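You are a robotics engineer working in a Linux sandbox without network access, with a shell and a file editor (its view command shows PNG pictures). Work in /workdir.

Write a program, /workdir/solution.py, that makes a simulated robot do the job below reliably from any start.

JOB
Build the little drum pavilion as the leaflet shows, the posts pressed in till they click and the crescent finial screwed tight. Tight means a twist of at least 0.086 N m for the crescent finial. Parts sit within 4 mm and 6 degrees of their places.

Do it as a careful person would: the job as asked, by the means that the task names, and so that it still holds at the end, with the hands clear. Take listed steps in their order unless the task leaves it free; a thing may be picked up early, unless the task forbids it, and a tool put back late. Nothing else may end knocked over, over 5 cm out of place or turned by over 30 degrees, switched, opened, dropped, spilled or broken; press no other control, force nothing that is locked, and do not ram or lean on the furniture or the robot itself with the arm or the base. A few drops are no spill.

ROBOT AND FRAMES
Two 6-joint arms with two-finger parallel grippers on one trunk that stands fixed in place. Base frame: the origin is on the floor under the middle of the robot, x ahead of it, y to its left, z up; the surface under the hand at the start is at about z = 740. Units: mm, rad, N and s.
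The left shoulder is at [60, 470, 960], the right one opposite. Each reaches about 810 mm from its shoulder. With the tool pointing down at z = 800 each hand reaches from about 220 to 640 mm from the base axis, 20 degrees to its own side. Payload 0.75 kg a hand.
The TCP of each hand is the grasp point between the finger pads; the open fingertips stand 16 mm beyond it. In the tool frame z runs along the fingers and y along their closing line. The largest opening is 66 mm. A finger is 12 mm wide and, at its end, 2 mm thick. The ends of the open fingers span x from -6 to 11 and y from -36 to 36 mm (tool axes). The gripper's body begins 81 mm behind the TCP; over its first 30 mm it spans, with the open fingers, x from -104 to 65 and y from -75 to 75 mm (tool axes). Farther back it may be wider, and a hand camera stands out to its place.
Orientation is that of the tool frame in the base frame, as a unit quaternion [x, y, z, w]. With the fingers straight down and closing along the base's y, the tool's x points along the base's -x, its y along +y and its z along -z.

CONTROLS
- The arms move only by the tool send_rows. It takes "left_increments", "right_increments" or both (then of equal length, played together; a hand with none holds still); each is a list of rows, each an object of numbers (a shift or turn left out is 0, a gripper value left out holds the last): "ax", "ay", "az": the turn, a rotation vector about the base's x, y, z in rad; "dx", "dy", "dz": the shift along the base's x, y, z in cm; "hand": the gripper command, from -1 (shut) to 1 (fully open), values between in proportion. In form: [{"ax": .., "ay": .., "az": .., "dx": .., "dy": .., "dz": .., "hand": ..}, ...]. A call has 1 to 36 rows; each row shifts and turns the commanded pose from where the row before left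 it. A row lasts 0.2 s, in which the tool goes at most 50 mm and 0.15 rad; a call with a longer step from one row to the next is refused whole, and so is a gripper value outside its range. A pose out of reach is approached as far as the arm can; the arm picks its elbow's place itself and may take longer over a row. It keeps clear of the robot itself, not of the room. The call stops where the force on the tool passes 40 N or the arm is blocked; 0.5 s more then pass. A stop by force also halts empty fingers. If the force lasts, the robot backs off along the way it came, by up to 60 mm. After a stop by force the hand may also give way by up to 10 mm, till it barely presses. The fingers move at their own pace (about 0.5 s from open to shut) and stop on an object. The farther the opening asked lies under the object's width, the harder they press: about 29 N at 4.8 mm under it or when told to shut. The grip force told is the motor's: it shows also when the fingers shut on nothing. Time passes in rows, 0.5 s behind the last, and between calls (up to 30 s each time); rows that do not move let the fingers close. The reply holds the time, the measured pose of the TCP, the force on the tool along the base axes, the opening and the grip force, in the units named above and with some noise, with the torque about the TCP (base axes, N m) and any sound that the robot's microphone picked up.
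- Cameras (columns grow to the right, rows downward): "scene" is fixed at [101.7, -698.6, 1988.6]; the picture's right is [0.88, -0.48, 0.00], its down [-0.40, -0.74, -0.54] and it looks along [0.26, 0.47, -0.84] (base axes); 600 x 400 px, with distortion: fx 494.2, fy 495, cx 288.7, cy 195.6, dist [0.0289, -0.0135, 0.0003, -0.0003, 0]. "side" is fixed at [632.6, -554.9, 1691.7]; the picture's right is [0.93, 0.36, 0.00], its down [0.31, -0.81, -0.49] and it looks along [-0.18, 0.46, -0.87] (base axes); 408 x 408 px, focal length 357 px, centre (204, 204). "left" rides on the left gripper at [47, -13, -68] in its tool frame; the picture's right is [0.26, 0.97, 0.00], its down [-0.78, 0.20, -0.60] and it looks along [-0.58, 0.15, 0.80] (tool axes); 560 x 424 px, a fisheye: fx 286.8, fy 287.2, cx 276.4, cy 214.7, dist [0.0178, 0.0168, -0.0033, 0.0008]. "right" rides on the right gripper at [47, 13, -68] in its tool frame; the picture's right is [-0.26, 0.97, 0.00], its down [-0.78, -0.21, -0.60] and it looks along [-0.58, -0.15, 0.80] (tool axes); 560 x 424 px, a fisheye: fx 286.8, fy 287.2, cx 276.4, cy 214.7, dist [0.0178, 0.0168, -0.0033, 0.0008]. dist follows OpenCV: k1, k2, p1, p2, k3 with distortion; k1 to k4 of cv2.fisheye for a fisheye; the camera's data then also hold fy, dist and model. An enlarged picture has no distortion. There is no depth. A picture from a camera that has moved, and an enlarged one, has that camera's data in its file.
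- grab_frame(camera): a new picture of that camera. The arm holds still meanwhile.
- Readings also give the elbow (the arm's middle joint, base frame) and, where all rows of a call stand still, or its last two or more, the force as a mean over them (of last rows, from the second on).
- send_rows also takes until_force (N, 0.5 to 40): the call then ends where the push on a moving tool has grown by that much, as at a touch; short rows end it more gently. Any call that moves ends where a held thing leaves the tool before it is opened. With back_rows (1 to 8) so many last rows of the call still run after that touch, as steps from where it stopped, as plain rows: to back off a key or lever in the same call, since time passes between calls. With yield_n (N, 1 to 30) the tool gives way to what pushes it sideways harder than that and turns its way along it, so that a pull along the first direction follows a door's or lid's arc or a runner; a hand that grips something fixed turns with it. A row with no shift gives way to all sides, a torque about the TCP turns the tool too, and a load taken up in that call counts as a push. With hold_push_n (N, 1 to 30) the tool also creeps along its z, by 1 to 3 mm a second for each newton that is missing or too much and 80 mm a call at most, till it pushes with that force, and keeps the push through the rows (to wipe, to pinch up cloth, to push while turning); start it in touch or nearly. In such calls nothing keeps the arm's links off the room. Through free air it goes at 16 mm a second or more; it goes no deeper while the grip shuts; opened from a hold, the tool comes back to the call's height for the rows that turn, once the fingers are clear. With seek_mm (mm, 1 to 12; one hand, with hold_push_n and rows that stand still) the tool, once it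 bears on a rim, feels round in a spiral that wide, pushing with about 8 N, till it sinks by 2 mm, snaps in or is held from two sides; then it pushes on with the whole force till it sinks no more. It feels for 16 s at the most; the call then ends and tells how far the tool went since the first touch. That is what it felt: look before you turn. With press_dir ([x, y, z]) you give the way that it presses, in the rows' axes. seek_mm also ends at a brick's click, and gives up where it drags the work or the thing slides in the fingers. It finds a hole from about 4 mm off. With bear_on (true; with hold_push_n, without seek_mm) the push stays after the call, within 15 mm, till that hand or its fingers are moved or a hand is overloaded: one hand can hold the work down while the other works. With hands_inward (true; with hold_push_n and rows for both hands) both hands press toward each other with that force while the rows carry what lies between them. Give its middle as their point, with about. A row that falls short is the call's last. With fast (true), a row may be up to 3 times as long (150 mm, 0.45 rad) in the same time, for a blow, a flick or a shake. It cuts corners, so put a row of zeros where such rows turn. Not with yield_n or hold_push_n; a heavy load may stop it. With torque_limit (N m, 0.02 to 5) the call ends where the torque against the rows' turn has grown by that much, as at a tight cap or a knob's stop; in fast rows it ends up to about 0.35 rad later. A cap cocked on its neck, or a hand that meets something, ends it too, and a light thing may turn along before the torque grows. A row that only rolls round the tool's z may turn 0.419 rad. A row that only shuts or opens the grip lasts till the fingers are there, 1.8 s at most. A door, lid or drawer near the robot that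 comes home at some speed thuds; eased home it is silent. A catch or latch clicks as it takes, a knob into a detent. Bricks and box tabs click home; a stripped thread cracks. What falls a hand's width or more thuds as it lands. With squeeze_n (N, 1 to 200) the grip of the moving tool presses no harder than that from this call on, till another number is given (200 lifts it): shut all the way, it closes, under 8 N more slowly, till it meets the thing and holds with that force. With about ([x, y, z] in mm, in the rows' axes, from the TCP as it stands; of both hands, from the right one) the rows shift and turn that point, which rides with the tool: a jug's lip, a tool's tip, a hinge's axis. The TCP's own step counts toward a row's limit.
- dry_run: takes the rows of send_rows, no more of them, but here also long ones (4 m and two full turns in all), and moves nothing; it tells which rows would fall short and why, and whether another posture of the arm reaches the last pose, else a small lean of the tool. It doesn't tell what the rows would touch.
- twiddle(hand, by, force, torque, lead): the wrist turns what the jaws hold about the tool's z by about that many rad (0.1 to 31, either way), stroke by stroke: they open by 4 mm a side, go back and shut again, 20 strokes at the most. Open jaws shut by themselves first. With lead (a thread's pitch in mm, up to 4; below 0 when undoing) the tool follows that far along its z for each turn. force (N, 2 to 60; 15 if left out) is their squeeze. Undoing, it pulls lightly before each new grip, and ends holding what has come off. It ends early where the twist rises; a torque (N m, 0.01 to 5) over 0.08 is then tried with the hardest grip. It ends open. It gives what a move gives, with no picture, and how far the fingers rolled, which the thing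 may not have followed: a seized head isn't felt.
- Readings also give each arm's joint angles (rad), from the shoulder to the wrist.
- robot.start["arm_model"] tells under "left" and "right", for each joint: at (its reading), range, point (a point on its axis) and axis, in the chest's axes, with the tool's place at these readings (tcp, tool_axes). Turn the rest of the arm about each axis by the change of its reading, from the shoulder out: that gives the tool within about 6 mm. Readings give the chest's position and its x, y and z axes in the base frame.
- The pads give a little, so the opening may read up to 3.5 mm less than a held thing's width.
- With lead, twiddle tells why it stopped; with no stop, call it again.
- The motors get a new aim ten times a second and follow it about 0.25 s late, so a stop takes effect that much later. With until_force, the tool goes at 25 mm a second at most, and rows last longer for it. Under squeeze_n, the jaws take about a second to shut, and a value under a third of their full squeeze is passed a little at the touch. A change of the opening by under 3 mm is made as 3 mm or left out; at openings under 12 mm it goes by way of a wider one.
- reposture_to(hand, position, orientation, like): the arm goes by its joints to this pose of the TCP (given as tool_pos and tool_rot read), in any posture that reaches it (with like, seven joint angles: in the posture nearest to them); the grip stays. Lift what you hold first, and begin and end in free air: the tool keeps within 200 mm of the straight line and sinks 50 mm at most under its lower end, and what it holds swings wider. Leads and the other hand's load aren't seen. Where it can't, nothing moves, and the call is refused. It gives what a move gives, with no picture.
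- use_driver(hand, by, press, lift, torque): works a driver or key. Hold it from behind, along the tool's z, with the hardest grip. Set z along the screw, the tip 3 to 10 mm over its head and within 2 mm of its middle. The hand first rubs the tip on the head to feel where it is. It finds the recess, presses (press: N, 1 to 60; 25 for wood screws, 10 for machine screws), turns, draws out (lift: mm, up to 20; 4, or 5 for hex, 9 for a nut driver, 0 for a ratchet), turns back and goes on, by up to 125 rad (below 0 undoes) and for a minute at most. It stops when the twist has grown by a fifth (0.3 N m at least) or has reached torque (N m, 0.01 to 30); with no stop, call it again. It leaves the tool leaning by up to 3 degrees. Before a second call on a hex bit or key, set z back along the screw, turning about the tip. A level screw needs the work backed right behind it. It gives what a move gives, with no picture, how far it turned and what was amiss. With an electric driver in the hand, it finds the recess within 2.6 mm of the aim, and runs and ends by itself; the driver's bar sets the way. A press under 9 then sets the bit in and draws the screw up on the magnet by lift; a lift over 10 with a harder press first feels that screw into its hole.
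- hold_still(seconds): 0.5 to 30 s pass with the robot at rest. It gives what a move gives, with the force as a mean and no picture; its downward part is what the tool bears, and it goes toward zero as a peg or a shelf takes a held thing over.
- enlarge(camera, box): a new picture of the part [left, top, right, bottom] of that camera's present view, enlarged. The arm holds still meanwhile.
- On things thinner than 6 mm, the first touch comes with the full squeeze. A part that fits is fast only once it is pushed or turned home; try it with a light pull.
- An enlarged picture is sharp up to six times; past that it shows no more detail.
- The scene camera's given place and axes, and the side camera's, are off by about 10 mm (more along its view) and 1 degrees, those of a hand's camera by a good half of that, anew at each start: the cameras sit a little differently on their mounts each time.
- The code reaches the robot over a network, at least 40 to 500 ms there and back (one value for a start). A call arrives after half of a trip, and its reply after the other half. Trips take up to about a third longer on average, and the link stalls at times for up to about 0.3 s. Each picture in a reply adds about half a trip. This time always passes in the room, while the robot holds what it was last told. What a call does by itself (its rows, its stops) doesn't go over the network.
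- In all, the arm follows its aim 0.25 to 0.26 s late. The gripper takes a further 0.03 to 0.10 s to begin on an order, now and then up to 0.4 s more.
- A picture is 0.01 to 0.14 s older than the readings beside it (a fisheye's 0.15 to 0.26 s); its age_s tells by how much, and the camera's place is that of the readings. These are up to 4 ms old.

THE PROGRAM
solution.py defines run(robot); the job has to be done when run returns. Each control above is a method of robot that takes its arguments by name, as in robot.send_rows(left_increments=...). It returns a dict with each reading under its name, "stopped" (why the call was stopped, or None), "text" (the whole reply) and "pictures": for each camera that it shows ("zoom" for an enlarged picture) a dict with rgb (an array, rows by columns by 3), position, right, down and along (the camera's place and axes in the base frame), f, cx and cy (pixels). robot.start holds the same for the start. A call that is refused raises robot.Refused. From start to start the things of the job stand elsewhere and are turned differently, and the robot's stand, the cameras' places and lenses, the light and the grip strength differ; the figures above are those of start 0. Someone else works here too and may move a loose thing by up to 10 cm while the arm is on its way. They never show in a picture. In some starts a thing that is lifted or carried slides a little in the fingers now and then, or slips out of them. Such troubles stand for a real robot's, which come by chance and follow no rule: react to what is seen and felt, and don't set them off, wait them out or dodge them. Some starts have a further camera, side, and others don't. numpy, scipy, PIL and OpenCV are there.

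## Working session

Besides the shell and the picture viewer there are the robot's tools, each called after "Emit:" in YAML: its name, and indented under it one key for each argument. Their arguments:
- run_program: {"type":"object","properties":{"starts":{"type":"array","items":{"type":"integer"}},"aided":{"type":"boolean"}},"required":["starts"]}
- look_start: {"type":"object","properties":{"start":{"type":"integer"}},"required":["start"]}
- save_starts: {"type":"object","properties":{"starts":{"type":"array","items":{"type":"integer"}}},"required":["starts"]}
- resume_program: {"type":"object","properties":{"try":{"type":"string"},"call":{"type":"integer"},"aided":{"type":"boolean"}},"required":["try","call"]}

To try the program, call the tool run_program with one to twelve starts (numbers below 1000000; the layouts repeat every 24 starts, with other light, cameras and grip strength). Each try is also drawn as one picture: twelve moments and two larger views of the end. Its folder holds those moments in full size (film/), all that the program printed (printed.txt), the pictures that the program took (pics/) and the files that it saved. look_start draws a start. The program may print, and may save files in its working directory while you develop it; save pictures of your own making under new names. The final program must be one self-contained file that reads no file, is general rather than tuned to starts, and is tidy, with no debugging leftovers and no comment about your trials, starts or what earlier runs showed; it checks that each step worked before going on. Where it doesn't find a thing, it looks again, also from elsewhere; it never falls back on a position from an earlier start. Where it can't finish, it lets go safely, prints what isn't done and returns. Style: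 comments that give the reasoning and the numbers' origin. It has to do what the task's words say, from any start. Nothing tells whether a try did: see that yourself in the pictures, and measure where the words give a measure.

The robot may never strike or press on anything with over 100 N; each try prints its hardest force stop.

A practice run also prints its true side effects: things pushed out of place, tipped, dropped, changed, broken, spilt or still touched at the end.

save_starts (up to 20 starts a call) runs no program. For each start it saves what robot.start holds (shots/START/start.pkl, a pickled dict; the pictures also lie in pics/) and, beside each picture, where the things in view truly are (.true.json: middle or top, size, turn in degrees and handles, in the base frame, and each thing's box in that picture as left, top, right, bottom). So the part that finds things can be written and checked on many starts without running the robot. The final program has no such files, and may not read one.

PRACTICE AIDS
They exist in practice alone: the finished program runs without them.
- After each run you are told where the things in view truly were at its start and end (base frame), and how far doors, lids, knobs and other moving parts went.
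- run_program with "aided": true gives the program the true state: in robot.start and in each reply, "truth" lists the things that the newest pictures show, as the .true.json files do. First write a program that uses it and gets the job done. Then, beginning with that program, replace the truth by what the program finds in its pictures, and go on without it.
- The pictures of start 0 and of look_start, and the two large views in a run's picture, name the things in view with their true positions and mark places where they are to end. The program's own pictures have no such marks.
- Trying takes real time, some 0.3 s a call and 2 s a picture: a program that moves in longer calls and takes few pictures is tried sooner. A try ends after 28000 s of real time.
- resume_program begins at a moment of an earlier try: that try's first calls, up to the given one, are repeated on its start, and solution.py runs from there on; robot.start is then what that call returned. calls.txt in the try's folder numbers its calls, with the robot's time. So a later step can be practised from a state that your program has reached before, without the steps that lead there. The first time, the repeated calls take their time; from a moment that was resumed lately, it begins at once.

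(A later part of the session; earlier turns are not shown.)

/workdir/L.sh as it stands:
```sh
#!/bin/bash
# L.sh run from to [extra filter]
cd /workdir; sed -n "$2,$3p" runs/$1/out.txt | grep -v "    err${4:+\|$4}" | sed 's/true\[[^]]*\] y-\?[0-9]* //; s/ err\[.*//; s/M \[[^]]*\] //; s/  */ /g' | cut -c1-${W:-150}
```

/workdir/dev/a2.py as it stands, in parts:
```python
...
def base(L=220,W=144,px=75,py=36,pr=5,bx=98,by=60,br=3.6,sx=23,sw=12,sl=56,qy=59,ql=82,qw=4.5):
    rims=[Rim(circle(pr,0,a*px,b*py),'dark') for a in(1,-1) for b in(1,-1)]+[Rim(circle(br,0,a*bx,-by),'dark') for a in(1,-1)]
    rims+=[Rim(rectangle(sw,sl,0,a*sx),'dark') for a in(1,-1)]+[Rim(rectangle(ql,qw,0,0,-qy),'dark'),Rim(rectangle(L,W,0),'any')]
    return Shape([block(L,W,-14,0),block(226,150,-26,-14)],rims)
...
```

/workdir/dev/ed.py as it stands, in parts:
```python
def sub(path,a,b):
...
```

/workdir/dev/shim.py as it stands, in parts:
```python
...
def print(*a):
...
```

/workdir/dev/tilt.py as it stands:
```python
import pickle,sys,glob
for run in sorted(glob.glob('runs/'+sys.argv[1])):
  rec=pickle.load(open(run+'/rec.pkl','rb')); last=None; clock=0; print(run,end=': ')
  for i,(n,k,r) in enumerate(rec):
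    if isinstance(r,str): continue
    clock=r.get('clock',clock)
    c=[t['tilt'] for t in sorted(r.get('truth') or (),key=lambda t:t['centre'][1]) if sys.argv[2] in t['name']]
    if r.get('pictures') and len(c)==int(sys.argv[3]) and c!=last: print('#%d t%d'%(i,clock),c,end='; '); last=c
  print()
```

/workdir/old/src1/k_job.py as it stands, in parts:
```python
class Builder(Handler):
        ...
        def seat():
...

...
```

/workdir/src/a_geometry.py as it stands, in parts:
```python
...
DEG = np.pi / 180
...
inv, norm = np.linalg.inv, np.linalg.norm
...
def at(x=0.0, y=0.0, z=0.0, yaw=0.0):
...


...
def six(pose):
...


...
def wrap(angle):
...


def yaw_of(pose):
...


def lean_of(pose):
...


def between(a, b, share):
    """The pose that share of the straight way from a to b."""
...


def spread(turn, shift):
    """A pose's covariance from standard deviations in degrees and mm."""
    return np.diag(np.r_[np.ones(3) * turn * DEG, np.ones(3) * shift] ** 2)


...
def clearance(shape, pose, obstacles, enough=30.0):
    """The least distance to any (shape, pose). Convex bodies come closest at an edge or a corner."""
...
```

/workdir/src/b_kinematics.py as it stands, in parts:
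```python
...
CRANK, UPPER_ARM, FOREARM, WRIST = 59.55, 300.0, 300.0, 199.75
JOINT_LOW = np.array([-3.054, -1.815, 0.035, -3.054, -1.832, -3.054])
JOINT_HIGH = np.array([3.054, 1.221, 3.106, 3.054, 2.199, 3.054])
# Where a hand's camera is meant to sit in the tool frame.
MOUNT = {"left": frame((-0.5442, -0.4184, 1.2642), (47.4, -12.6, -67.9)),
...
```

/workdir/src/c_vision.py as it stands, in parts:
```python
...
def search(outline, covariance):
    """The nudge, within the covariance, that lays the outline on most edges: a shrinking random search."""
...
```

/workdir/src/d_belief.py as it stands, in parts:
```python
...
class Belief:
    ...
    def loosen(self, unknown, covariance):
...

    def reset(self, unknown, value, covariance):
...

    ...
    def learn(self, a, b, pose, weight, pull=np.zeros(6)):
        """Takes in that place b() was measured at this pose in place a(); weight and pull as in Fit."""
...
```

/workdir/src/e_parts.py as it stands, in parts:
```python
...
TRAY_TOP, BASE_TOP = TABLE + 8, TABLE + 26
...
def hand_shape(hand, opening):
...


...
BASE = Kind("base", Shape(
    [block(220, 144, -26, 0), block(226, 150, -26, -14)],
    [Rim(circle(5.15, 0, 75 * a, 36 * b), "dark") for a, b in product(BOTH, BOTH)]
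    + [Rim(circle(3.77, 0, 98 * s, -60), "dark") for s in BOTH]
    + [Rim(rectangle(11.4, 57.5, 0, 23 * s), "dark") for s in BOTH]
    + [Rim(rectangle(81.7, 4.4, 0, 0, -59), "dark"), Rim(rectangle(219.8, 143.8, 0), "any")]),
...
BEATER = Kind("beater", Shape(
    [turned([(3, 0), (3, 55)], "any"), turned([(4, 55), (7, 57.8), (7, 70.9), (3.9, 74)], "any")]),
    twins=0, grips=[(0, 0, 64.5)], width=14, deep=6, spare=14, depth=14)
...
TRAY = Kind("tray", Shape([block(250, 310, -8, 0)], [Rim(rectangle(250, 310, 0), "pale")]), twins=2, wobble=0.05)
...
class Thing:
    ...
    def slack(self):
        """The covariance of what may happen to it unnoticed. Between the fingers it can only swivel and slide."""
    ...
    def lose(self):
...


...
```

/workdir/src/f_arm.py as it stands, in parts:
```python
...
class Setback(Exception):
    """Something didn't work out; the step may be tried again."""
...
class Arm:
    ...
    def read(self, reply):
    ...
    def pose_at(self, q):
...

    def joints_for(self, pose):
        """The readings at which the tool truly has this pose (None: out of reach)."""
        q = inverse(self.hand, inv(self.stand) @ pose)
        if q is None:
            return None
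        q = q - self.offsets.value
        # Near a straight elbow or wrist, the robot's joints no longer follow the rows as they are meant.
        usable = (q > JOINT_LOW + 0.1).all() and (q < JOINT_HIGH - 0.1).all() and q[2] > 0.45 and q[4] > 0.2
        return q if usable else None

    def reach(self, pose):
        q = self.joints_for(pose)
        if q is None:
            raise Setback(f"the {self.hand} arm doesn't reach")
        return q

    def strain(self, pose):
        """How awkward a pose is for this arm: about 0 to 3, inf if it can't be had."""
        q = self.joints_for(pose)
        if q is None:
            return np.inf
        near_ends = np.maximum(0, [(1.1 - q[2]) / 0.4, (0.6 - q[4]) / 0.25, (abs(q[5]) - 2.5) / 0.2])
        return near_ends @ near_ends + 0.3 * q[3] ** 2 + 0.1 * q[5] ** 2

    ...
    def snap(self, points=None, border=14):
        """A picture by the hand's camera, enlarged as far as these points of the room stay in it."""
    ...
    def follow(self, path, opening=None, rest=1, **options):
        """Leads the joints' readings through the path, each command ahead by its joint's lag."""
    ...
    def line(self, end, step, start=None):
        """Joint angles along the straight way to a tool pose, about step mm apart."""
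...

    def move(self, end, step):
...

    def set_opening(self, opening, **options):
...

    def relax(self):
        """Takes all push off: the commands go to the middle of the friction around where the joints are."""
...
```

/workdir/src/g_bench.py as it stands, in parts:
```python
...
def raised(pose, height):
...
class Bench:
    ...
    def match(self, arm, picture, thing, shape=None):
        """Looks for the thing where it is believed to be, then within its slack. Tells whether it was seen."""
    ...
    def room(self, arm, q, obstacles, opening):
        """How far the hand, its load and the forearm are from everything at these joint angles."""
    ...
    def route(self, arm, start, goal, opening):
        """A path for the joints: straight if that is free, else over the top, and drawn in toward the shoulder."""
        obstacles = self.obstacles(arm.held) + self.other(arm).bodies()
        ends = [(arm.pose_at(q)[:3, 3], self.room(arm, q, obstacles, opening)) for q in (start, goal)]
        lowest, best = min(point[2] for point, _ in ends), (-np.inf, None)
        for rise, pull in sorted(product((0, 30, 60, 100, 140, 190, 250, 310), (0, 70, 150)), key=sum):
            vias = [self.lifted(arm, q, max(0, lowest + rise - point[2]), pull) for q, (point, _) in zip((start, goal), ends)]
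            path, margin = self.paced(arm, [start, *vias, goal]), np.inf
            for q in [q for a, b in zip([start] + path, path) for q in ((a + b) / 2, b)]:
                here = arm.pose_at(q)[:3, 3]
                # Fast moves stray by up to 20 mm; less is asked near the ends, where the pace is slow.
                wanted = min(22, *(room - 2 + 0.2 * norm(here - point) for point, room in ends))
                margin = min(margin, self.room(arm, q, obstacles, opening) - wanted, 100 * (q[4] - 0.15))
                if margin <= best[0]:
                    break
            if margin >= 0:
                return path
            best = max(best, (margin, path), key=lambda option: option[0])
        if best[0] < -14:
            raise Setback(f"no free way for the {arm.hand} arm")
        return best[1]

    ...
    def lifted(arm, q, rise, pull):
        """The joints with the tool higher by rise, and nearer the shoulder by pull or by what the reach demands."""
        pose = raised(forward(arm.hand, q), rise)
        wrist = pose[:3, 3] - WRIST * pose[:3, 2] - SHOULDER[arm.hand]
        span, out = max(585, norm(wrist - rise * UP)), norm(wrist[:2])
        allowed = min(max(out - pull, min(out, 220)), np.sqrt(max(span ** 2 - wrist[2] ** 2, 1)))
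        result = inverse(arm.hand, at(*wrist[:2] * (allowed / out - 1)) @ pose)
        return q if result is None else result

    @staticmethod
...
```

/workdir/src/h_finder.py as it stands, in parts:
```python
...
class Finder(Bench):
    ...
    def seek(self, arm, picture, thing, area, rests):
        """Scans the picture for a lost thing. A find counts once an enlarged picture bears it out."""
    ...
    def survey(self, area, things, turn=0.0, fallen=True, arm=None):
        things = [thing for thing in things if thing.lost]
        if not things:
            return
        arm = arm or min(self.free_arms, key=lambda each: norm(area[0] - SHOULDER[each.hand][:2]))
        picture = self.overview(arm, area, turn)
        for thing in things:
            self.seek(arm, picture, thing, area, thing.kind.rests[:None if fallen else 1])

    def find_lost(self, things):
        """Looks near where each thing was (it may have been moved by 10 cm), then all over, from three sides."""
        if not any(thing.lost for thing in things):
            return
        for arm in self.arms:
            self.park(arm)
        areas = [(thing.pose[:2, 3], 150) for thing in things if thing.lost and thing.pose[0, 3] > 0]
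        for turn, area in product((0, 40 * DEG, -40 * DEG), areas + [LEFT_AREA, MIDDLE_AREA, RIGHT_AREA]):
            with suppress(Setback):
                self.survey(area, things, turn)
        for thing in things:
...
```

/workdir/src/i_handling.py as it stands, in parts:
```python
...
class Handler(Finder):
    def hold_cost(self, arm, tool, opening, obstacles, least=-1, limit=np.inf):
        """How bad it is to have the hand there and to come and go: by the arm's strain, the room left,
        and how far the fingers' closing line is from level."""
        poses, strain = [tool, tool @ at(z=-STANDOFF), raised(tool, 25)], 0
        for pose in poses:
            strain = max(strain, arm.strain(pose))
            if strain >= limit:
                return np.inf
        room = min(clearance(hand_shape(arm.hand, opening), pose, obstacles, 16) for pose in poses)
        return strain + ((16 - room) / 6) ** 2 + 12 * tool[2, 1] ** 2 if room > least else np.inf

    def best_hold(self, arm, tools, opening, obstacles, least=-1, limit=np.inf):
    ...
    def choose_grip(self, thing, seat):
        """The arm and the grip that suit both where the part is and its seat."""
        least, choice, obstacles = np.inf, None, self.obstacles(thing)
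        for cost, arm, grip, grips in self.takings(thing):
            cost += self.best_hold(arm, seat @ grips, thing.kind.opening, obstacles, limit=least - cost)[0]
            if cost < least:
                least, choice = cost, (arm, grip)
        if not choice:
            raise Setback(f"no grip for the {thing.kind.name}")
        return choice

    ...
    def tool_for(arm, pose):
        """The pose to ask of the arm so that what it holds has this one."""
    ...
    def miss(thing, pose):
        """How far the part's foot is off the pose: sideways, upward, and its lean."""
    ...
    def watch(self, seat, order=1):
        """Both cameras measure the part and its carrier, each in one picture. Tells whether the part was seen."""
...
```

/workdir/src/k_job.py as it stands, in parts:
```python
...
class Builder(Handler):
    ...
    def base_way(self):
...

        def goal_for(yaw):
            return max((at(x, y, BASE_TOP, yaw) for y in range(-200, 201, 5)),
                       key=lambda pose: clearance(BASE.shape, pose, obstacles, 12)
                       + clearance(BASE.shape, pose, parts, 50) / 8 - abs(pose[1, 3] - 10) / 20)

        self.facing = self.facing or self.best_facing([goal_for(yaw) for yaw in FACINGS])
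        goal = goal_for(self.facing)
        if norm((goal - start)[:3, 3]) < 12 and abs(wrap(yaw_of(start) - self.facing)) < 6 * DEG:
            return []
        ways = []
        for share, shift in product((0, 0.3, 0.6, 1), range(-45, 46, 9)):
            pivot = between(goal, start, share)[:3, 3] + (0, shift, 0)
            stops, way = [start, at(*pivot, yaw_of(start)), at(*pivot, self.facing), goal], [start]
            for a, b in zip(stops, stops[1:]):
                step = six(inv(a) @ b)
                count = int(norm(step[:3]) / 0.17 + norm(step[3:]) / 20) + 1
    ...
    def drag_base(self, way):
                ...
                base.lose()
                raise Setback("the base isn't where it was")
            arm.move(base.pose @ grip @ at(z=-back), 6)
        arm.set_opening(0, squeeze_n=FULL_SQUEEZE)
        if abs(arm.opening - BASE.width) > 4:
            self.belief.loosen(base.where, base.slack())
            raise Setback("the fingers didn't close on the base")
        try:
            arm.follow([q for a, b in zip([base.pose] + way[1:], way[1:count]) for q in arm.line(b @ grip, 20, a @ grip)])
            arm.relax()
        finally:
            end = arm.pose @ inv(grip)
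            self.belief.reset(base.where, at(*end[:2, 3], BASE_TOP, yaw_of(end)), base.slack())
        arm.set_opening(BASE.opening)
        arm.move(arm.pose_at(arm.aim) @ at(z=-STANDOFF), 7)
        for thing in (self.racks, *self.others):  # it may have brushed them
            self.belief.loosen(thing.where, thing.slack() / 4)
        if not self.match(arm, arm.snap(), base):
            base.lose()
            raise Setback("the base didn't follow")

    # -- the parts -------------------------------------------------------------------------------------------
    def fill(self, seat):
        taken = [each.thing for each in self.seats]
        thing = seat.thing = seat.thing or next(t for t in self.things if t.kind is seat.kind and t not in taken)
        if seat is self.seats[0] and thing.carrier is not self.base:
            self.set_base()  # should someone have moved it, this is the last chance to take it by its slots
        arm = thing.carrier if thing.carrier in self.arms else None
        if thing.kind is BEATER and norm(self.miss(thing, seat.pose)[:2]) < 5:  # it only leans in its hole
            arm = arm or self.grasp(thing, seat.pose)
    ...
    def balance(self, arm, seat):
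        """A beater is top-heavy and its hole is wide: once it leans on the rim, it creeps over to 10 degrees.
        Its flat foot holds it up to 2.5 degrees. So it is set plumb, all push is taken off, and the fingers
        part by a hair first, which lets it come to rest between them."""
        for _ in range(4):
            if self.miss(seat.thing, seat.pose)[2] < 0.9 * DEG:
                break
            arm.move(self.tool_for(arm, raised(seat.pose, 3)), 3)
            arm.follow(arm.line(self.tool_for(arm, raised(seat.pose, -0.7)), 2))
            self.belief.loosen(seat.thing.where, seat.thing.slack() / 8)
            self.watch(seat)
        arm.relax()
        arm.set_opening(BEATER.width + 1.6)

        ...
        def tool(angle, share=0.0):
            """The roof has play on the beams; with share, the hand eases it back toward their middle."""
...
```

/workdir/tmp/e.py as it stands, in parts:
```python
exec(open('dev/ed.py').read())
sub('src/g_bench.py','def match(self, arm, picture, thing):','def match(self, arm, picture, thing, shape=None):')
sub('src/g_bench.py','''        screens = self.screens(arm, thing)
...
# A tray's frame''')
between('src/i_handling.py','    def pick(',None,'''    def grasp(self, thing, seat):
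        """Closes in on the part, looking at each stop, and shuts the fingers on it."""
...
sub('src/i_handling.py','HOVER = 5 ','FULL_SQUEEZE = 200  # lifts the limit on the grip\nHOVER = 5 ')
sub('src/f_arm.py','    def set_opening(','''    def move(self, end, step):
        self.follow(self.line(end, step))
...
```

```bash
cd /workdir && export OMP_NUM_THREADS=1 OPENBLAS_NUM_THREADS=1 && python3 dev/tilt.py '030*' beater 2 | cut -c1-260; n=$(grep -n ">>> put in a post" runs/030_start5/out.txt | sed -n 2p | cut -d: -f1); W=130 ./L.sh 030_start5 $((n-32)) $((n+40)) "base ok"
```

```text
runs/030_start0: #0 t0 [0, 0]; #237 t382 [1, 0]; #240 t394 [2, 0]; #243 t398 [1, 0]; #256 t411 [0, 0]; #281 t447 [0, 1]; #291 t459 [0, 0]; 
runs/030_start1: #0 t0 [0, 0]; #337 t524 [1, 0]; #340 t527 [0, 0]; #343 t530 [1, 0]; #383 t576 [0, 0]; #405 t608 [0, 1]; #408 t610 [0, 0]; #421 t625 [0, 1]; #447 t662 [0, 0]; 
runs/030_start10: #0 t0 [0, 0]; #379 t599 [1, 0]; #395 t616 [0, 0]; #401 t624 [6, 0]; #421 t655 [0, 0]; #446 t691 [0, 1]; #456 t703 [0, 0]; 
runs/030_start11: #0 t0 [0, 0]; #219 t338 [1, 0]; #228 t355 [2, 0]; #229 t355 [3, 0]; #231 t358 [1, 0]; #234 t361 [2, 0]; #235 t361 [3, 0]; #237 t364 [1, 0]; #247 t376 [8, 0]; #264 t401 [0, 0]; #293 t439 [0, 1]; #299 t446 [0, 3]; #315 t464 [0, 0]; #321 t471 [0
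runs/030_start17: #0 t0 [0, 0]; 
runs/030_start19: #0 t0 [0, 0]; #214 t377 [1, 0]; #222 t386 [2, 0]; #227 t394 [0, 0]; #243 t420 [0, 1]; #249 t426 [0, 0]; #256 t435 [0, 1]; #262 t442 [0, 3]; #278 t462 [0, 0]; 
runs/030_start5: #0 t0 [0, 0]; #285 t389 [1, 0]; #304 t415 [10, 0]; #324 t442 [0, 0]; #353 t475 [0, 1]; #366 t488 [0, 0]; 
runs/030_start6: #0 t0 [0, 0]; #229 t360 [1, 0]; #242 t374 [6, 0]; #260 t393 [2, 0]; #264 t397 [0, 0]; #286 t422 [0, 1]; #292 t432 [0, 0]; #296 t437 [0, 1]; #302 t443 [0, 0]; 
 v518 r post ok 0.80/68/1.0 0.84/72/0.6 d [-0.1 0.1 -0.0 -0.0 0.2 0.3] T0
 miss 2.6 -1.8 [ 0.1 0.4 -0.2 -1.9 -1.9 -1.8]
#519 t684 l move/line_up 3 p [330.1 10.9 852.5] F [ 0.5 0.0 -3.2] o 12.6 23.1 
 v520 l post ok 0.87/141/0.3 d [ 0.0 -0.1 0.0 0.1 0.1 -0.0] T1
 v521 r post ok 0.96/86/0.9 d [-0.2 0.1 0.0 -0.1 0.0 0.3] T1
 miss 4.0 -0.8 [-0.3 0.7 0.2 -3.2 -2.4 -0.8]
#522 t686 l move/line_up 3 p [331.9 8.3 854.1] F [-3.2 6.3 0.6] o 12.6 23.4 
 v523 l post ok 0.90/138/0.2 d [ 0.0 -0.0 0.1 0.0 0.0 -0.0] T0
 v524 r post ok 0.93/74/0.9 d [-0.1 0.1 -0.0 -0.1 -0.1 0.4] T0
 miss 0.5 0.5 [ 0.0 -0.0 0.2 0.5 0.1 0.5]
#525 t688 l enter/insert 6 p [332.7 7.6 847.5] F [-0.7 0.6 5.2] o 12.6 23.0 
 miss 1.9 11.7 [ 0.3 -0.4 0.2 1.5 1.2 11.7]
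#526 t692 l enter/insert 14 p [332.5 7.7 843.8] F [ 4.1 -7.1 -2.4] o 12.6 22.8 
 miss 0.8 8.0 [-0.0 0.1 0.0 0.7 0.5 8.0]
#527 t694 l settle/insert 6 p [332.6 7.6 837.2] F [-1.3 0.4 5.6] o 12.6 22.8 
 v528 l post ok 0.94/146/1.3 d [-0.1 0.3 0.1 -0.3 -0.2 0.0] T1
 v529 r post ok 1.00/53/3.0 d [-0.5 0.4 0.1 -0.6 -1.2 0.1] T1
 miss 0.3 1.2 [-0.5 0.5 0.3 0.1 0.3 1.2]
 miss 0.3 1.2 [-0.5 0.5 0.3 0.1 0.3 1.2]
#530 t696 l press/fill 3 p [333.0 7.7 834.3] F [ 2.6 -5.0 13.4] o 12.6 22.8 
 miss 1.2 -1.6 [-0.1 0.1 -0.2 0.4 1.1 -1.6]
#531 t697 l press/fill 4 p [331.7 9.0 832.6] F [ 0.6 -0.9 13.8] o 12.6 22.8 
 miss 1.3 -3.3 [-0.2 0.4 -0.2 -1.2 -0.5 -3.3]
#532 t698 l anchor/relax 0 p [331.7 8.8 832.7] F [ 2.3 -4.6 2.5] o 12.6 23.2 
>>> put in a post: the post didn't click
#533 t700 l move/back_off 7 p [330.9 10.1 855.1] F [ 0.7 -0.3 -3.9] o 12.6 22.4 
#534 t702 l go/insert 6 p [332.2 8.7 867.8] F [ 1.4 -0.3 -3.7] o 12.6 23.3 
 v535 l post ok 0.50/76/1.5 0.86/136/1.6 d [ 1.4 -1.6 -0.0 2.0 1.9 4.4] T2
 v536 r post ok 0.96/76/1.3 d [-0.3 0.2 -0.1 -0.2 -0.2 0.5] T2
 miss 2.3 18.6 [ 1.2 -1.1 -0.4 1.2 2.0 18.6]
#537 t705 l move/line_up 8 p [330.3 9.2 848.5] F [-3.7 6.2 0.0] o 12.6 22.3 
 v538 l post ok 0.89/141/0.2 d [ 0.0 -0.0 -0.1 -0.0 0.0 -0.0] T0
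 v539 r post ok 0.95/77/2.2 d [-0.2 0.3 0.0 -0.3 -0.7 0.6] T0
 miss 2.2 -0.4 [-0.2 0.2 -0.0 -0.8 -2.1 -0.4]
#540 t707 l move/line_up 3 p [330.5 8.8 849.0] F [ 0.3 -1.9 -2.9] o 12.6 22.7 
 v541 l post ok 0.91/145/0.5 d [ 0.1 -0.1 -0.0 0.1 0.1 -0.0] T0
 v542 r post ok 0.95/78/1.7 d [-0.1 0.2 0.1 -0.3 -0.4 0.6] T0
 miss 2.0 0.1 [-0.3 0.1 0.1 -0.5 -1.9 0.1]
#543 t709 l move/line_up 3 p [330.8 8.7 849.4] F [ 1.1 -2.1 -2.5] o 12.6 23.2 
 v544 l post ok 0.90/142/0.6 d [ 0.0 -0.0 -0.1 0.1 0.1 -0.0] T0
 v545 r post ok 0.93/75/1.3 d [-0.1 0.2 0.2 -0.2 -0.3 0.5] T0
 miss 1.6 0.5 [-0.3 0.1 0.2 -0.3 -1.5 0.5]
#546 t711 l enter/insert 7 p [332.8 7.2 840.0] F [ 0.6 -1.1 2.2] o 12.6 24.0 
 miss 1.3 8.8 [ 0.0 -0.0 -0.3 1.0 0.8 8.8]
#547 t713 l settle/insert 5 p [333.7 6.5 832.4] F [-0.5 -0.4 7.4] o 12.6 22.8 
 v548 l post ok 0.92/145/2.2 d [-0.2 0.4 0.1 -0.4 -0.1 -0.0] T2
 v549 r post ok 1.00/49/4.7 1.00/48/0.6 d [-1.7 1.3 0.0 -1.5 -2.1 -0.2] T3
 miss 0.5 0.8 [-1.7 1.4 -0.2 -0.4 -0.2 0.8]
 miss 0.5 0.8 [-1.7 1.4 -0.2 -0.4 -0.2 0.8]
#550 t715 l press/fill 4 p [331.9 7.7 832.8] F [ 2.3 -5.2 6.4] o 12.6 23.5 
```

```bash
cd /workdir && for r in runs/030_*; do echo $r $(grep "press/fill" $r/out.txt | head -1 | awk '{print $NF}' ); grep "press/fill\|STEP put in a post\|>>> put in a post\|snap" $r/out.txt | python3 -c "
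import sys,re
o=''
for l in sys.stdin:
    if l.startswith('STEP'): o+='\n   '
    elif l.startswith('>>>'): o+=' || '
    else:
        m=re.findall(r'\[([^\]]*)\]',l); o+=' %s/%.0fN'%(m[0].split()[2][1:],float(m[1].split()[2]))+('*' if 'snap' in l else '')+('' if 'press' in l else 's')
print(o[1:])
"; done;  n=$(grep -n ">>> put in a post" runs/030_start5/out.txt | sed -n 5p | cut -d: -f1); grep snap runs/030_start5/out.txt | head -2 | cut -c1-250
```

```text
runs/030_start0 28.9
    61.8/14N 60.6/17N*
    63.4/12N 62.3/16N*
    64.6/13N 61.3/17N*
    35.4/13N 33.9/16N*
runs/030_start1 33.1
    51.0/13N 50.0/17N*
    35.2/12N 33.9/18N*
    37.8/14N*
    36.0/11N*
runs/030_start10 27.2
    66.3/14N 61.9/15N*
    64.0/14N 58.9/14N ||  57.9/14N 56.4/16N*
    34.5/12N 33.4/14N*
    33.8/14N*
runs/030_start11 32.8
    69.2/13N 68.3/17N*
    69.3/14N*
    35.6/15N*
    39.2/16N*
runs/030_start17

runs/030_start19 33.0
    68.7/13N 67.6/19N*
    50.5/12N 49.3/18N*
    43.6/13N 42.4/18N*
    39.6/15N*
runs/030_start5 23.1
    66.0/14N 61.1/14N*
    62.2/12N 54.4/12N ||  51.6/11N 48.1/13N*
    32.0/13N*
    34.3/13N 32.6/14N ||  32.8/6N 26.8/12N ||  25.5/13N 22.1/12N ||  18.4/13N 16.4/13N ||  16.0/13N 12.7/16N*
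runs/030_start6 snap']
    51.1/14N*
    34.5/14N 33.3/16N*
    35.8/14N 34.6/16N*
    36.3/13N 35.2/16N*
#399 t531 l press/fill 4 p [ 386.8 -142.2  861.1] F [-1.4  5.6 14.3] M [-0.2, -0.08, -0.07] o 12.6 23.4  ['heard: snap']
#451 t599 l press/fill 4 p [ 318.4 -133.5  848.1] F [-1.7  2.6 13.3] M [-0.1, -0.07, 0.01] o 12.6 22.5  ['heard: snap']
```

```bash
cd /workdir && n=$(grep -n ">>> put in a beater" runs/030_start5/out.txt | sed -n 1p | cut -d: -f1); W=130 ./L.sh 030_start5 $((n-24)) $((n+42)) "base ok"; echo; n=$(grep -n ">>> put in a beater" runs/030_start10/out.txt | sed -n 1p | cut -d: -f1); W=130 ./L.sh 030_start10 $((n-22)) $((n)) "base ok"
```

```text
 v295 r beater ok 0.93/211/1.5 d [-0.3 -0.1 -0.0 0.2 0.0 0.7] T1
 miss 1.1 -0.7 [-0.2 -0.1 -0.1 0.1 -1.1 -0.7]
#296 t408 l enter/insert 7 p [ 291.2 -161.0 834.7] F [-2.4 7.3 1.5] o 12.6 22.9 
 miss 2.3 7.9 [ 0.3 -0.0 -0.0 2.1 0.9 7.9]
#297 t410 l settle/insert 7 p [ 291.3 -159.6 826.9] F [-3.4 8.6 5.2] o 12.6 22.7 
 v298 l beater ok 0.97/169/0.7 d [ 0.0 0.1 -0.1 -0.1 0.0 0.0] T1
 v299 r beater ok 0.98/179/1.0 d [-0.2 0.0 -0.1 0.0 0.0 -0.3] T1
 miss 1.2 0.3 [ 0.0 -0.1 -0.3 0.6 1.0 0.3]
 miss 1.2 0.3 [ 0.0 -0.1 -0.3 0.6 1.0 0.3]
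#300 t411 l anchor/relax 0 p [ 291.5 -159.7 826.9] F [-2.1 1.6 -1.8] o 12.6 22.7 
#301 t412 l set_opening/balance 1 p [ 291.5 -159.8 827.0] F [ 1.8 -7.2 0.0] o 15.6 0.0 
#302 t413 l set_opening/let_go 1 p [ 291.7 -159.1 825.3] F [ 0.2 0.0 -0.9] o 27.6 0.1 
#303 t416 l move/let_go 9 p [ 282.4 -140.2 865.4] F [ 4.7 -10.4 -2.5] o 27.6 0.0 
 v304 l beater ok 0.96/197/2.5 d [ 7.2 -4.5 -0.9 -0.9 -0.0 -0.7] T10
 v305 r beater ok 0.98/236/1.5 d [ 0.6 -0.7 0.6 0.7 0.3 1.0] T10
 v306 r beater ok 0.99/233/0.3 d [-0.0 0.0 0.1 0.1 0.0 0.0] T10
 v307 l beater ok 0.99/225/1.5 d [ 0.3 -0.5 -0.3 0.4 0.0 0.2] T10
>>> put in a beater: the beater sits askew
#308 t420 l move/back_off 11 p [ 272.0 -118.8 905.2] F [ 4.1 -11.9 -1.1] o 27.6 0.1 
 miss 1.4 0.5 [ 7.9 -5.8 -0.8 0.8 1.1 0.5]
#309 t422 r anchor/grasp 0 p [ 334.4 -317.7 881.1] F [-1.4 -0.3 -3.0] o 66.0 0.1 
#310 t426 l go/park 19 p [ 348.7 300.3 1070.0] F [ 5.2 -4.8 2.5] o 65.4 0.0 
#311 t429 r go/grasp 12 p [ 283.8 -160.5 924.5] F [ 0.4 0.3 -3.1] o 27.9 0.0 
 v312 r beater ok 0.99/181/0.6 d [-0.1 -0.1 0.2 0.7 -1.0 -0.5] T10
#313 t432 r move/grasp 6 p [ 286.3 -156.9 868.9] F [ 0.0 -0.8 1.6] o 27.9 0.1 
 v314 r beater ok 1.00/252/0.5 d [ 0.0 -0.1 0.1 0.6 -0.3 -0.1] T10
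#315 t433 r move/grasp 4 p [ 288.5 -154.7 848.1] F [-0.3 0.5 3.1] o 27.9 0.1 
 v316 r beater ok 1.00/135/0.3 d [-0.0 -0.1 0.1 0.2 -0.3 0.1] T10
#317 t435 r move/grasp 4 p [ 288.6 -154.0 826.1] F [1.0 1.1 2.6] o 27.9 0.1 
 v318 r beater ok 1.00/142/0.3 d [-0.0 -0.0 0.1 0.1 -0.1 0.3] T10
#319 t436 r move/grasp 3 p [ 288.1 -154.6 824.0] F [-2.7 -4.4 1.1] o 27.9 0.1 
 v320 r beater ok 1.00/140/0.2 d [-0.0 -0.0 0.1 0.1 -0.2 0.1] T10
#321 t437 r set_opening/grasp 1 p [ 288.1 -154.5 824.0] F [-1.4 -2.1 0.5] o 12.6 23.2 
 miss 1.5 0.5 [ 7.9 -5.9 -0.3 0.9 1.2 0.5]
#322 t441 r move/balance 15 p [ 293.7 -161.3 826.7] F [-2.8 -2.9 0.9] o 12.6 22.9 
#323 t442 r balance/fill 4 p [ 293.8 -161.3 824.2] F [-0.3 -1.4 6.0] o 12.6 22.9 
 v324 l beater ok 1.00/25/0.9 d [ 0.7 -0.8 -0.3 1.4 0.2 -0.1] T0
 v325 r beater ok 0.99/199/0.5 d [ 0.1 -0.1 0.2 -0.4 0.2 -0.2] T0
 miss 0.5 -0.2 [ 0.6 -0.8 -0.3 0.4 -0.4 -0.2]
#326 t445 r move/balance 4 p [ 294.0 -161.3 827.2] F [ 0.7 0.6 -4.3] o 12.6 22.9 
#327 t446 r balance/fill 4 p [ 294.6 -161.5 824.0] F [-0.5 0.7 4.3] o 12.6 22.7 
 v328 l beater NO 0.88/23/0.5 d [-0.0 0.0 -0.0 -0.0 -0.0 0.0] T0
 v329 r beater ok 1.00/203/0.4 d [ 0.2 -0.7 0.1 0.8 0.2 0.1] T0
 miss 0.1 -0.1 [ 0.1 -0.8 0.1 0.1 -0.0 -0.1]
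#330 t448 r anchor/relax 0 p [ 294.7 -161.5 823.9] F [0.8 1.0 0.9] o 12.6 22.8 
#331 t449 r set_opening/balance 1 p [ 294.9 -161.8 823.9] F [ 1.4 0.3 -0.6] o 15.6 0.1 
#332 t450 r set_opening/let_go 1 p [ 295.1 -162.3 823.9] F [ 0.0 0.1 -1.2] o 27.6 0.0 

#393 t614 l enter/insert 7 p [ 298.6 -103.9 835.3] F [ 0.9 -1.5 1.7] o 12.6 27.2 
 miss 0.3 11.1 [ 0.3 -0.2 -0.1 -0.2 -0.2 11.1]
#394 t617 l settle/insert 7 p [ 298.7 -104.6 824.1] F [ 0.1 -1.8 6.3] o 12.6 27.3 
 v395 l beater ok 0.96/184/0.4 d [ 0.0 -0.1 -0.1 0.1 -0.0 0.0] T0
 v396 r beater ok 0.97/175/1.7 d [-0.1 0.0 -0.2 -0.1 0.1 -0.8] T0
 miss 0.9 0.2 [ 0.2 -0.2 -0.3 0.9 -0.1 0.2]
 miss 0.9 0.2 [ 0.2 -0.2 -0.3 0.9 -0.1 0.2]
#397 t619 l anchor/relax 0 p [ 298.8 -104.6 824.1] F [-1.0 2.8 -0.4] o 12.6 27.1 
#398 t620 l set_opening/balance 1 p [ 298.2 -104.6 824.2] F [-0.1 0.5 -1.1] o 15.5 0.1 
#399 t622 l set_opening/let_go 1 p [ 297.9 -103.9 823.9] F [-0.7 3.3 -1.4] o 28.5 0.1 
#400 t624 l move/let_go 9 p [292.6 -90.3 865.6] F [ 3.8 -9.7 -2.1] o 28.5 0.2 
 v401 l beater ok 0.93/217/1.7 d [-4.9 -2.1 0.5 -0.5 0.8 1.1] T6
 v402 r beater ok 0.99/231/1.2 d [-1.0 0.9 0.0 -0.6 -0.7 -0.8] T6
 v403 r beater ok 1.00/232/0.3 d [-0.0 0.0 -0.1 0.2 0.0 0.1] T6
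 v404 l beater ok 0.96/216/0.4 d [ 0.1 -0.1 0.1 0.1 0.0 -0.1] T6
>>> put in a beater: the beater sits askew
```

```bash
cd /workdir && cat > dev/bt.py <<'E'
import glob,sys,re
for r in sorted(glob.glob('/workdir/runs/'+sys.argv[1])):
    L=[l for l in open(r+'/out.txt') if not l.startswith('    err')]
    for i,l in enumerate(L):
        if 'set_opening/balance' in l:
            m=[x for x in L[:i] if ' miss ' in x][-1].strip()
            T=[re.search(r' T(\d+)',x).group(1) for x in L[i:i+9] if 'beater' in x and ' T' in x]
            P=[re.search(r'p \[([^\]]*)\]',x).group(1).split() for x in [x for x in L[:i+2] if x[0]=='#'][-4:]]
            d=[' '.join('%.1f'%(float(b)-float(a)) for a,b in zip(p,q)) for p,q in zip(P,P[1:])]
            print(r[-11:],l.split()[0],l.split()[2],re.sub(' +',' ',m),'| '.join(d),T[:1])
E
python3 dev/bt.py '030*'
```

```text
/030_start0 #259 l miss 0.8 0.2 [ 0.0 -0.5 -0.0 -0.4 -0.6 0.2] -0.1 -0.2 0.0| 0.0 -0.4 0.4| 0.4 0.3 -0.1 ['0']
/030_start0 #294 l miss 0.3 0.5 [-0.1 0.1 -0.3 -0.1 0.3 0.5] 0.3 0.3 0.0| 0.5 0.1 0.0| -0.2 -0.5 0.0 ['0']
/030_start1 #354 l miss 1.4 0.0 [-0.2 -0.2 0.0 1.3 0.7 0.0] 0.0 -0.1 0.1| 0.1 0.2 0.1| 0.3 -0.1 0.0 ['1']
/030_start1 #386 l miss 0.8 0.1 [ 0.3 -0.1 -0.1 -0.7 -0.4 0.1] 0.0 -0.1 0.0| -0.3 0.2 0.1| 0.2 0.1 0.1 ['0']
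/030_start1 #418 l miss 0.2 0.8 [-0.0 0.1 -0.4 0.2 0.0 0.8] 0.0 -0.2 0.0| -0.2 0.1 0.1| 0.0 0.0 0.0 ['1']
030_start10 #398 l miss 0.9 0.2 [ 0.2 -0.2 -0.3 0.9 -0.1 0.2] 0.1 0.0 0.0| -0.6 0.0 0.1| -0.3 0.7 -0.3 ['6']
030_start10 #424 r miss 0.8 -0.2 [ 0.4 0.2 -0.2 0.6 -0.5 -0.2] 0.2 0.5 0.0| -0.2 -0.5 0.0| -0.3 0.7 0.1 ['0']
030_start10 #459 l miss 0.5 0.2 [-0.3 0.3 -0.1 0.3 0.3 0.2] -0.2 0.1 0.1| -0.3 0.1 0.1| 0.7 0.2 0.1 ['0']
030_start11 #244 l miss 0.5 0.4 [-0.1 0.2 -0.3 0.5 -0.2 0.4] 0.9 0.4 0.2| -0.9 -0.3 -0.1| 0.5 0.3 0.3 ['8']
030_start11 #267 r miss 0.4 0.5 [-0.4 -0.3 -0.4 0.2 -0.3 0.5] -0.4 -0.5 0.0| 0.7 0.4 0.2| -0.3 0.3 0.0 ['0']
030_start11 #296 l miss 0.7 0.2 [-0.5 0.3 0.0 0.2 0.7 0.2] 0.2 0.0 0.0| -0.7 -0.3 0.1| 1.0 0.4 0.0 ['3']
030_start11 #318 l miss 1.1 0.0 [ 0.3 0.4 -0.0 -0.6 0.9 0.0] 0.0 0.2 0.1| -0.7 -0.4 0.0| 0.8 0.6 0.3 ['6']
030_start11 #340 l miss 1.1 0.1 [0.4 0.1 0.1 0.6 0.9 0.1] -0.1 0.3 0.0| 0.5 -0.7 0.2| -0.3 0.6 0.0 ['0']
030_start19 #224 l miss 0.5 -0.1 [-0.4 -0.3 0.5 -0.2 0.5 -0.1] 0.1 -0.1 0.1| 0.2 0.1 0.1| 0.1 0.1 0.1 ['0']
030_start19 #259 l miss 1.0 0.9 [-0.5 0.1 -0.1 -1.0 0.3 0.9] 0.2 -0.1 0.1| 0.0 0.0 0.1| 0.0 0.0 0.0 ['3']
030_start19 #281 l miss 0.6 0.4 [ 0.2 -0.2 0.2 -0.1 0.6 0.4] 0.1 -0.1 0.0| 0.0 0.0 0.1| 0.0 0.1 0.0 ['0']
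/030_start5 #301 l miss 1.2 0.3 [ 0.0 -0.1 -0.3 0.6 1.0 0.3] 0.2 -0.1 0.0| 0.0 -0.1 0.1| 0.2 0.7 -1.7 ['10']
/030_start5 #331 r miss 0.1 -0.1 [ 0.1 -0.8 0.1 0.1 -0.0 -0.1] 0.1 0.0 -0.1| 0.2 -0.3 0.0| 0.2 -0.5 0.0 ['0']
/030_start5 #363 l miss 0.6 0.1 [-0.2 -0.0 0.1 -0.5 0.4 0.1] 0.1 -0.2 0.0| -0.2 -0.1 0.1| -0.3 -0.1 0.0 ['0']
/030_start6 #239 l miss 0.9 0.2 [-0.2 0.3 -0.3 0.2 0.9 0.2] 0.0 -0.2 0.0| 0.1 0.0 0.1| 0.0 0.1 0.1 ['6']
/030_start6 #267 l miss 0.8 0.3 [-0.3 0.3 -0.1 -0.7 -0.5 0.3] -0.1 -0.2 0.1| 0.0 0.1 0.1| 0.1 0.0 0.0 ['0']
/030_start6 #299 l miss 1.1 0.3 [-0.2 0.2 -0.1 0.8 0.8 0.3] 0.1 0.0 0.1| -0.4 0.0 0.0| 0.5 -0.2 0.2 ['0']
```

```bash
cd /workdir && n=$(grep -n ">>> put in a cradle" runs/030_start5/out.txt | sed -n 1p | cut -d: -f1); sed -n "$((n-14)),$((n+3))p" runs/030_start5/out.txt | grep -v "base ok" | sed 's/true\[[^]]*\] y-\?[0-9]* //; s/ err\[.*//; s/M \[[^]]*\] //; s/    err.* q / q/; s/  */ /g' | cut -c1-130; echo; n=$(grep -n ">>> put in a dome" runs/030_start10/out.txt | sed -n 1p | cut -d: -f1); sed -n "$((n-5)),$((n+12))p" runs/030_start10/out.txt | grep -v "    err" | cut -c1-230; grep "seek" runs/030_start10/out.txt | grep dome | head -1 | cut -c1-250;  for r in runs/030*; do echo $r $(grep -c "drag_base/set_base" $r/out.txt); done
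```

```text
 v134 l cradle ok 0.97/114/1.3 d [ 0.0 -0.4 0.1 0.7 0.3 0.0] T1
 v135 r cradle ok 0.74/99/0.8 0.72/97/0.5 d [ 0.0 0.0 -0.1 -0.3 -0.1 -0.2] T1
 miss 2.0 1.3 [ 0.1 -0.7 -0.2 1.8 0.4 1.2]
#136 t204 l move/line_up 3 p [354.8 -90.5 822.8] F [-3.7 12.2 1.0] o 9.0 23.2 
 q[ 1.25 1.10 0.65 -0.57 1.24 1.34]
 v137 l cradle ok 0.97/86/0.5 d [-0.0 -0.0 0.1 -0.0 -0.0 -0.0] T0
 v138 r cradle ok 0.88/137/0.7 d [ 0.0 0.0 -0.0 -0.1 -0.1 0.0] T0
 miss 1.0 -1.3 [-0.3 -0.1 -0.1 -0.6 -0.8 -1.4]
#139 t206 l enter/insert 6 p [355.8 -91.6 814.0] F [-4.1 12.5 1.8] o 9.0 22.5 
 miss 0.9 8.7 [-0.0 -0.1 0.1 0.7 0.6 8.6]
>>> put in a cradle: the left arm doesn't reach
#140 t208 l move/back_off 7 p [355.8 -91.5 837.7] F [ 0.0 -0.1 -3.0] o 9.0 23.2 
 q[ 1.25 1.09 0.62 -0.56 1.28 1.32]
#141 t213 l go/park 19 p [ 349.5 300.6 1069.5] F [ 5.2 -3.8 2.1] o 9.0 22.9 

#728 t1112 r anchor/grasp 0 p [347.1 -12.0 988.8] F [1.8 1.7 1.4] M [-0.06, -0.04, -0.02] o 54.4 0.2  
#729 t1118 r go/grasp 25 p [ 365.2 -230.2  866.2] F [ 0.5 -0.4  3.3] M [-0.07, 0.09, 0.12] o 54.4 0.1  
  v730 r dome NO 0.48/101/4.7 0.43/93/3.7 d [ 0.0  0.0 -0.0 -0.0  0.0  0.0] true[ 406 -154  754] y26 T0 err[-38.5 -40.8   5.7]
  v731 r dome NO 0.42/93/4.7 0.33/71/3.7 d [ 0.0  0.0 -0.0 -0.0  0.0  0.0] true[ 406 -154  754] y26 T0 err[-38.5 -40.8   5.7]
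>>> put in a dome: the dome isn't where it was
#732 t1124 l go/park 21 p [ 348.1  306.5 1069.8] F [ 4.8 -2.5  0.7] M [-0.12, -0.09, -0.03] o 65.9 0.1  
#733 t1128 r go/park 15 p [ 347.5 -298.2 1069.4] F [ 1.6  0.1 -1.7] M [0.1, -0.03, 0.01] o 65.9 0.1  
#734 t1131 r go/overview 9 p [ 245.3 -241.1 1107.3] F [ 0.6  1.4 -3.2] M [0.04, -0.17, -0.03] o 65.9 0.0  
  seek v736 r dome found 0s 0.97/1.00 0.99/1.00/0.8* 0.99/1.00/0.7* 0.99/1.00/1.1* [   0.4   -0.4   -0.6  405.4 -156.4  741.1] true[ 406 -154  754] y26 T0 err[-0.7 -2.5  0.6]
#737 t1134 r anchor/grasp 0 p [ 245.4 -241.3 1108.2] F [2.7 1.9 1.3] M [-0.03, 0.04, 0.03] o 65.9 0.0  
#738 t1139 r go/grasp 17 p [ 423.2 -213.2  847.1] F [0.9 0.8 2.1] M [-0.01, 0.1, 0.17] o 52.9 0.1  
  v739 r dome ok 0.88/200/1.0 d [-0.1  0.2  0.5  2.1 -0.5  0.5] true[ 406 -154  754] y26 T0 err[ 0.9 -3.2  0.8]
#740 t1141 r move/grasp 6 p [ 417.4 -184.0  803.0] F [-4.2 -2.6  3.1] M [0.01, 0.12, 0.1] o 52.9 0.0  
  seek v28 r dome found 1s 0.70/0.89 0.97/1.00/1.9* 0.97/1.00/1.9* 0.97/1.00/2.0* [ -24.1    0.3   -5.4  366.1 -201.0  744.4] true[ 367 -192  759] y11 T24 err[-0.6 -3.5 -2.3]
runs/030_start0 3
runs/030_start1 10
runs/030_start10 12
runs/030_start11 1
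runs/030_start17 12
runs/030_start19 2
runs/030_start5 8
runs/030_start6 1
```

```bash
cd /workdir && export OMP_NUM_THREADS=1 OPENBLAS_NUM_THREADS=1 && python3 - <<'E'
exec(open('dev/ed.py').read())
sub('src/b_kinematics.py',"""JOINT_LOW = np.array([-3.054, -1.815, 0.035, -3.054, -1.832, -3.054])
JOINT_HIGH = np.array([3.054, 1.221, 3.106, 3.054, 2.199, 3.054])
""","""# The joints' ranges less a margin. Near a straight elbow or wrist, they no longer follow the rows as meant.
JOINT_LOW = np.array([-2.95, -1.7, 0.45, -2.95, 0.2, -2.95])
JOINT_HIGH = np.array([2.95, 1.18, 3.0, 2.95, 2.1, 2.95])
""")
between('src/f_arm.py',"        # Near a straight elbow or wrist, the robot's","    def reach(self, pose):","""        return q if (q > JOINT_LOW).all() and (q < JOINT_HIGH).all() else None

""")
sub('src/f_arm.py',"""about 0 to 3, inf if it can't be had.""","""under 3 with room to spare, inf if it can't be had.""")
sub('src/f_arm.py',"""        near_ends = np.maximum(0, [(1.1 - q[2]) / 0.4, (0.6 - q[4]) / 0.25, (abs(q[5]) - 2.5) / 0.2])
""","""        near_ends = np.maximum(0, [(q[1] - 1) / 0.06, (1.1 - q[2]) / 0.4, (0.8 - q[2]) / 0.12,
                                   (0.6 - q[4]) / 0.25, (q[4] - 1.8) / 0.12, (abs(q[5]) - 2.5) / 0.2])
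""")
sub('src/g_bench.py',"""margin = min(margin, self.room(arm, q, obstacles, opening) - wanted, 100 * (q[4] - 0.15))""","""margin = min(margin, self.room(arm, q, obstacles, opening) - wanted)""")
sub('src/g_bench.py',"""        return q if result is None else result
""","""        return q if result is None else result.clip(JOINT_LOW, JOINT_HIGH)
""")
sub('src/i_handling.py',"""        room = min(clearance(hand_shape(arm.hand, opening), pose, obstacles, 16) for pose in poses)
        return strain + ((16 - room) / 6) ** 2 + 12 * tool[2, 1] ** 2 if room > least else np.inf
""","""        hand = hand_shape(arm.hand, opening)
        rooms = np.array([min(clearance(hand, pose, [obstacle], 16) for pose in poses) for obstacle in obstacles])
        return strain + np.sum(((16 - rooms) / 7) ** 2) + 12 * tool[2, 1] ** 2 if rooms.min() > least else np.inf
""")
sub('src/i_handling.py',"""        if not choice:
            raise Setback(f"no grip for the {thing.kind.name}")""","""        if not choice:
            (thing.carrier or thing).lose()  # so it is measured afresh
            raise Setback(f"no grip for the {thing.kind.name}")""")
sub('src/h_finder.py',"""            self.seek(arm, picture, thing, area, thing.kind.rests[:None if fallen else 1])
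""","""            self.seek(arm, picture, thing, area, thing.kind.rests[:None if fallen else 1])
        for tray, thing in product(self.things, things):
            if tray.kind is TRAY and tray.known and thing.kind.depth and thing.known:
                self.ground(thing, tray)

    def ground(self, thing, tray):
        \"\"\"Height and lean are seen poorly from high above, but a part that is well over the tray lies flat on it.\"\"\"
        local = inv(tray.pose) @ thing.pose
        if (np.abs(local[:3, 3]) < (115, 145, 9)).all() and lean_of(local) < 8 * DEG:
            self.belief.learn(tray.place, thing.place, at(*local[:2, 3], 0, yaw_of(local)),
                              inv(spread((0.3, 0.3, 1000), (1000, 1000, 0.5))))
""")
between('src/k_job.py',"""        try:
            arm.follow([q for a, b in zip([base.pose] + way[1:]""","        arm.set_opening(BASE.opening)","""        path = [q for a, b in zip([base.pose] + way[1:], way[1:count]) for q in arm.line(b @ grip, 20, a @ grip)]
        # Arm and fingers give by some 10 mm and 8 degrees before the base slides: what is seen to be missing is added.
        for _ in range(4):
            if not self.pull(arm, path) or count < len(way) or close(base.pose, way[-1], 3, 2):
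                break
            path = arm.line(way[-1] @ inv(base.pose) @ arm.pose_at(arm.aim), 5)
        arm.relax()
""")
sub('src/k_job.py',"""    # -- the parts ----""","""    def pull(self, arm, path):
        \"\"\"Moves the hand that holds the base. Tells whether the base is then seen where the hand took it.\"\"\"
        hold = inv(arm.pose) @ self.base.pose
        try:
            arm.follow(path)
        finally:
            end = arm.pose @ hold
            self.belief.reset(self.base.where, at(*end[:2, 3], BASE_TOP, yaw_of(end)), self.base.slack())
        return self.match(arm, arm.snap(), self.base)

    # -- the parts ----""")
sub('src/k_job.py',"""        if norm((goal - start)[:3, 3]) < 12 and abs(wrap(yaw_of(start) - self.facing)) < 6 * DEG:""","""        if close(start, goal, 12, 6):""")
sub('src/a_geometry.py',"""def spread(turn, shift):""","""def close(a, b, mm, degrees):
    step = six(inv(a) @ b)
    return norm(step[3:]) < mm and norm(step[:3]) < degrees * DEG


def spread(turn, shift):""")
between('src/k_job.py',"""        for _ in range(4):
            if self.miss(seat.thing, seat.pose)[2] < 0.9""","        arm.relax()\n        arm.set_opening(BEATER","""        for _ in range(4):
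            arm.move(self.tool_for(arm, raised(seat.pose, 3)), 3)
            arm.follow(arm.line(self.tool_for(arm, raised(seat.pose, -0.7)), 2))
            self.belief.loosen(seat.thing.where, seat.thing.slack() / 8)
            self.watch(seat)
            if self.miss(seat.thing, seat.pose)[2] < 0.9 * DEG:
                break
""")
E
cat dev/ed.py; sed -n '/def joints_for/,/def bodies/p' src/f_arm.py;  sed -n '/arm.set_opening(0, squeeze_n=FULL/,/def pull/p;/def balance/,/def press/p' src/k_job.py | head -50
```

```text
def sub(path,a,b):
    s=open(path).read(); assert s.count(a)==1,(path,a,s.count(a)); open(path,'w').write(s.replace(a,b))
def between(path,a,b,new):
    s=open(path).read(); i=s.index(a); j=s.index(b,i) if b else len(s); open(path,'w').write(s[:i]+new+s[j:])
    def joints_for(self, pose):
        """The readings at which the tool truly has this pose (None: out of reach)."""
        q = inverse(self.hand, inv(self.stand) @ pose)
        if q is None:
            return None
        q = q - self.offsets.value
        return q if (q > JOINT_LOW).all() and (q < JOINT_HIGH).all() else None

    def reach(self, pose):
        q = self.joints_for(pose)
        if q is None:
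            raise Setback(f"the {self.hand} arm doesn't reach")
        return q

    def strain(self, pose):
        """How awkward a pose is for this arm: under 3 with room to spare, inf if it can't be had."""
        q = self.joints_for(pose)
        if q is None:
            return np.inf
        near_ends = np.maximum(0, [(q[1] - 1) / 0.06, (1.1 - q[2]) / 0.4, (0.8 - q[2]) / 0.12,
                                   (0.6 - q[4]) / 0.25, (q[4] - 1.8) / 0.12, (abs(q[5]) - 2.5) / 0.2])
        return near_ends @ near_ends + 0.3 * q[3] ** 2 + 0.1 * q[5] ** 2

    def bodies(self, q=None):
        arm.set_opening(0, squeeze_n=FULL_SQUEEZE)
        if abs(arm.opening - BASE.width) > 4:
            self.belief.loosen(base.where, base.slack())
            raise Setback("the fingers didn't close on the base")
        path = [q for a, b in zip([base.pose] + way[1:], way[1:count]) for q in arm.line(b @ grip, 20, a @ grip)]
        # Arm and fingers give by some 10 mm and 8 degrees before the base slides: what is seen to be missing is added.
        for _ in range(4):
            if not self.pull(arm, path) or count < len(way) or close(base.pose, way[-1], 3, 2):
                break
            path = arm.line(way[-1] @ inv(base.pose) @ arm.pose_at(arm.aim), 5)
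        arm.relax()
        arm.set_opening(BASE.opening)
        arm.move(arm.pose_at(arm.aim) @ at(z=-STANDOFF), 7)
        for thing in (self.racks, *self.others):  # it may have brushed them
            self.belief.loosen(thing.where, thing.slack() / 4)
        if not self.match(arm, arm.snap(), base):
            base.lose()
            raise Setback("the base didn't follow")

    def pull(self, arm, path):
    def balance(self, arm, seat):
        """A beater is top-heavy and its hole is wide: once it leans on the rim, it creeps over to 10 degrees.
        Its flat foot holds it up to 2.5 degrees. So it is set plumb, all push is taken off, and the fingers
        part by a hair first, which lets it come to rest between them."""
        for _ in range(4):
            arm.move(self.tool_for(arm, raised(seat.pose, 3)), 3)
            arm.follow(arm.line(self.tool_for(arm, raised(seat.pose, -0.7)), 2))
            self.belief.loosen(seat.thing.where, seat.thing.slack() / 8)
            self.watch(seat)
            if self.miss(seat.thing, seat.pose)[2] < 0.9 * DEG:
                break
        arm.relax()
        arm.set_opening(BEATER.width + 1.6)

    def press(self, arm, seat):
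                arm.set_opening(0, squeeze_n=FULL_SQUEEZE)
                best.append(twists(idle + TWIST_WANTED).max() - idle)
        else:
            raise Defeat("the finial doesn't get tight")
        print(f"the finial is tight: {max(best):.2f} N m")
        arm.move(arm.pose_at(arm.aim) @ at(z=-STANDOFF), 7)

    # -- the last look ---------------------------------------------------------------------------------------
    def inspect(self, *kinds):
        """Looks at these parts from two sides, and sets right any that has shifted."""
        for seat in self.seats:
            if seat.kind in kinds:
                if seat.thing.carrier is seat.carrier:
                    self.belief.loosen(seat.thing.where, spread(2, 0.5))
                    for arm in self.arms:
```

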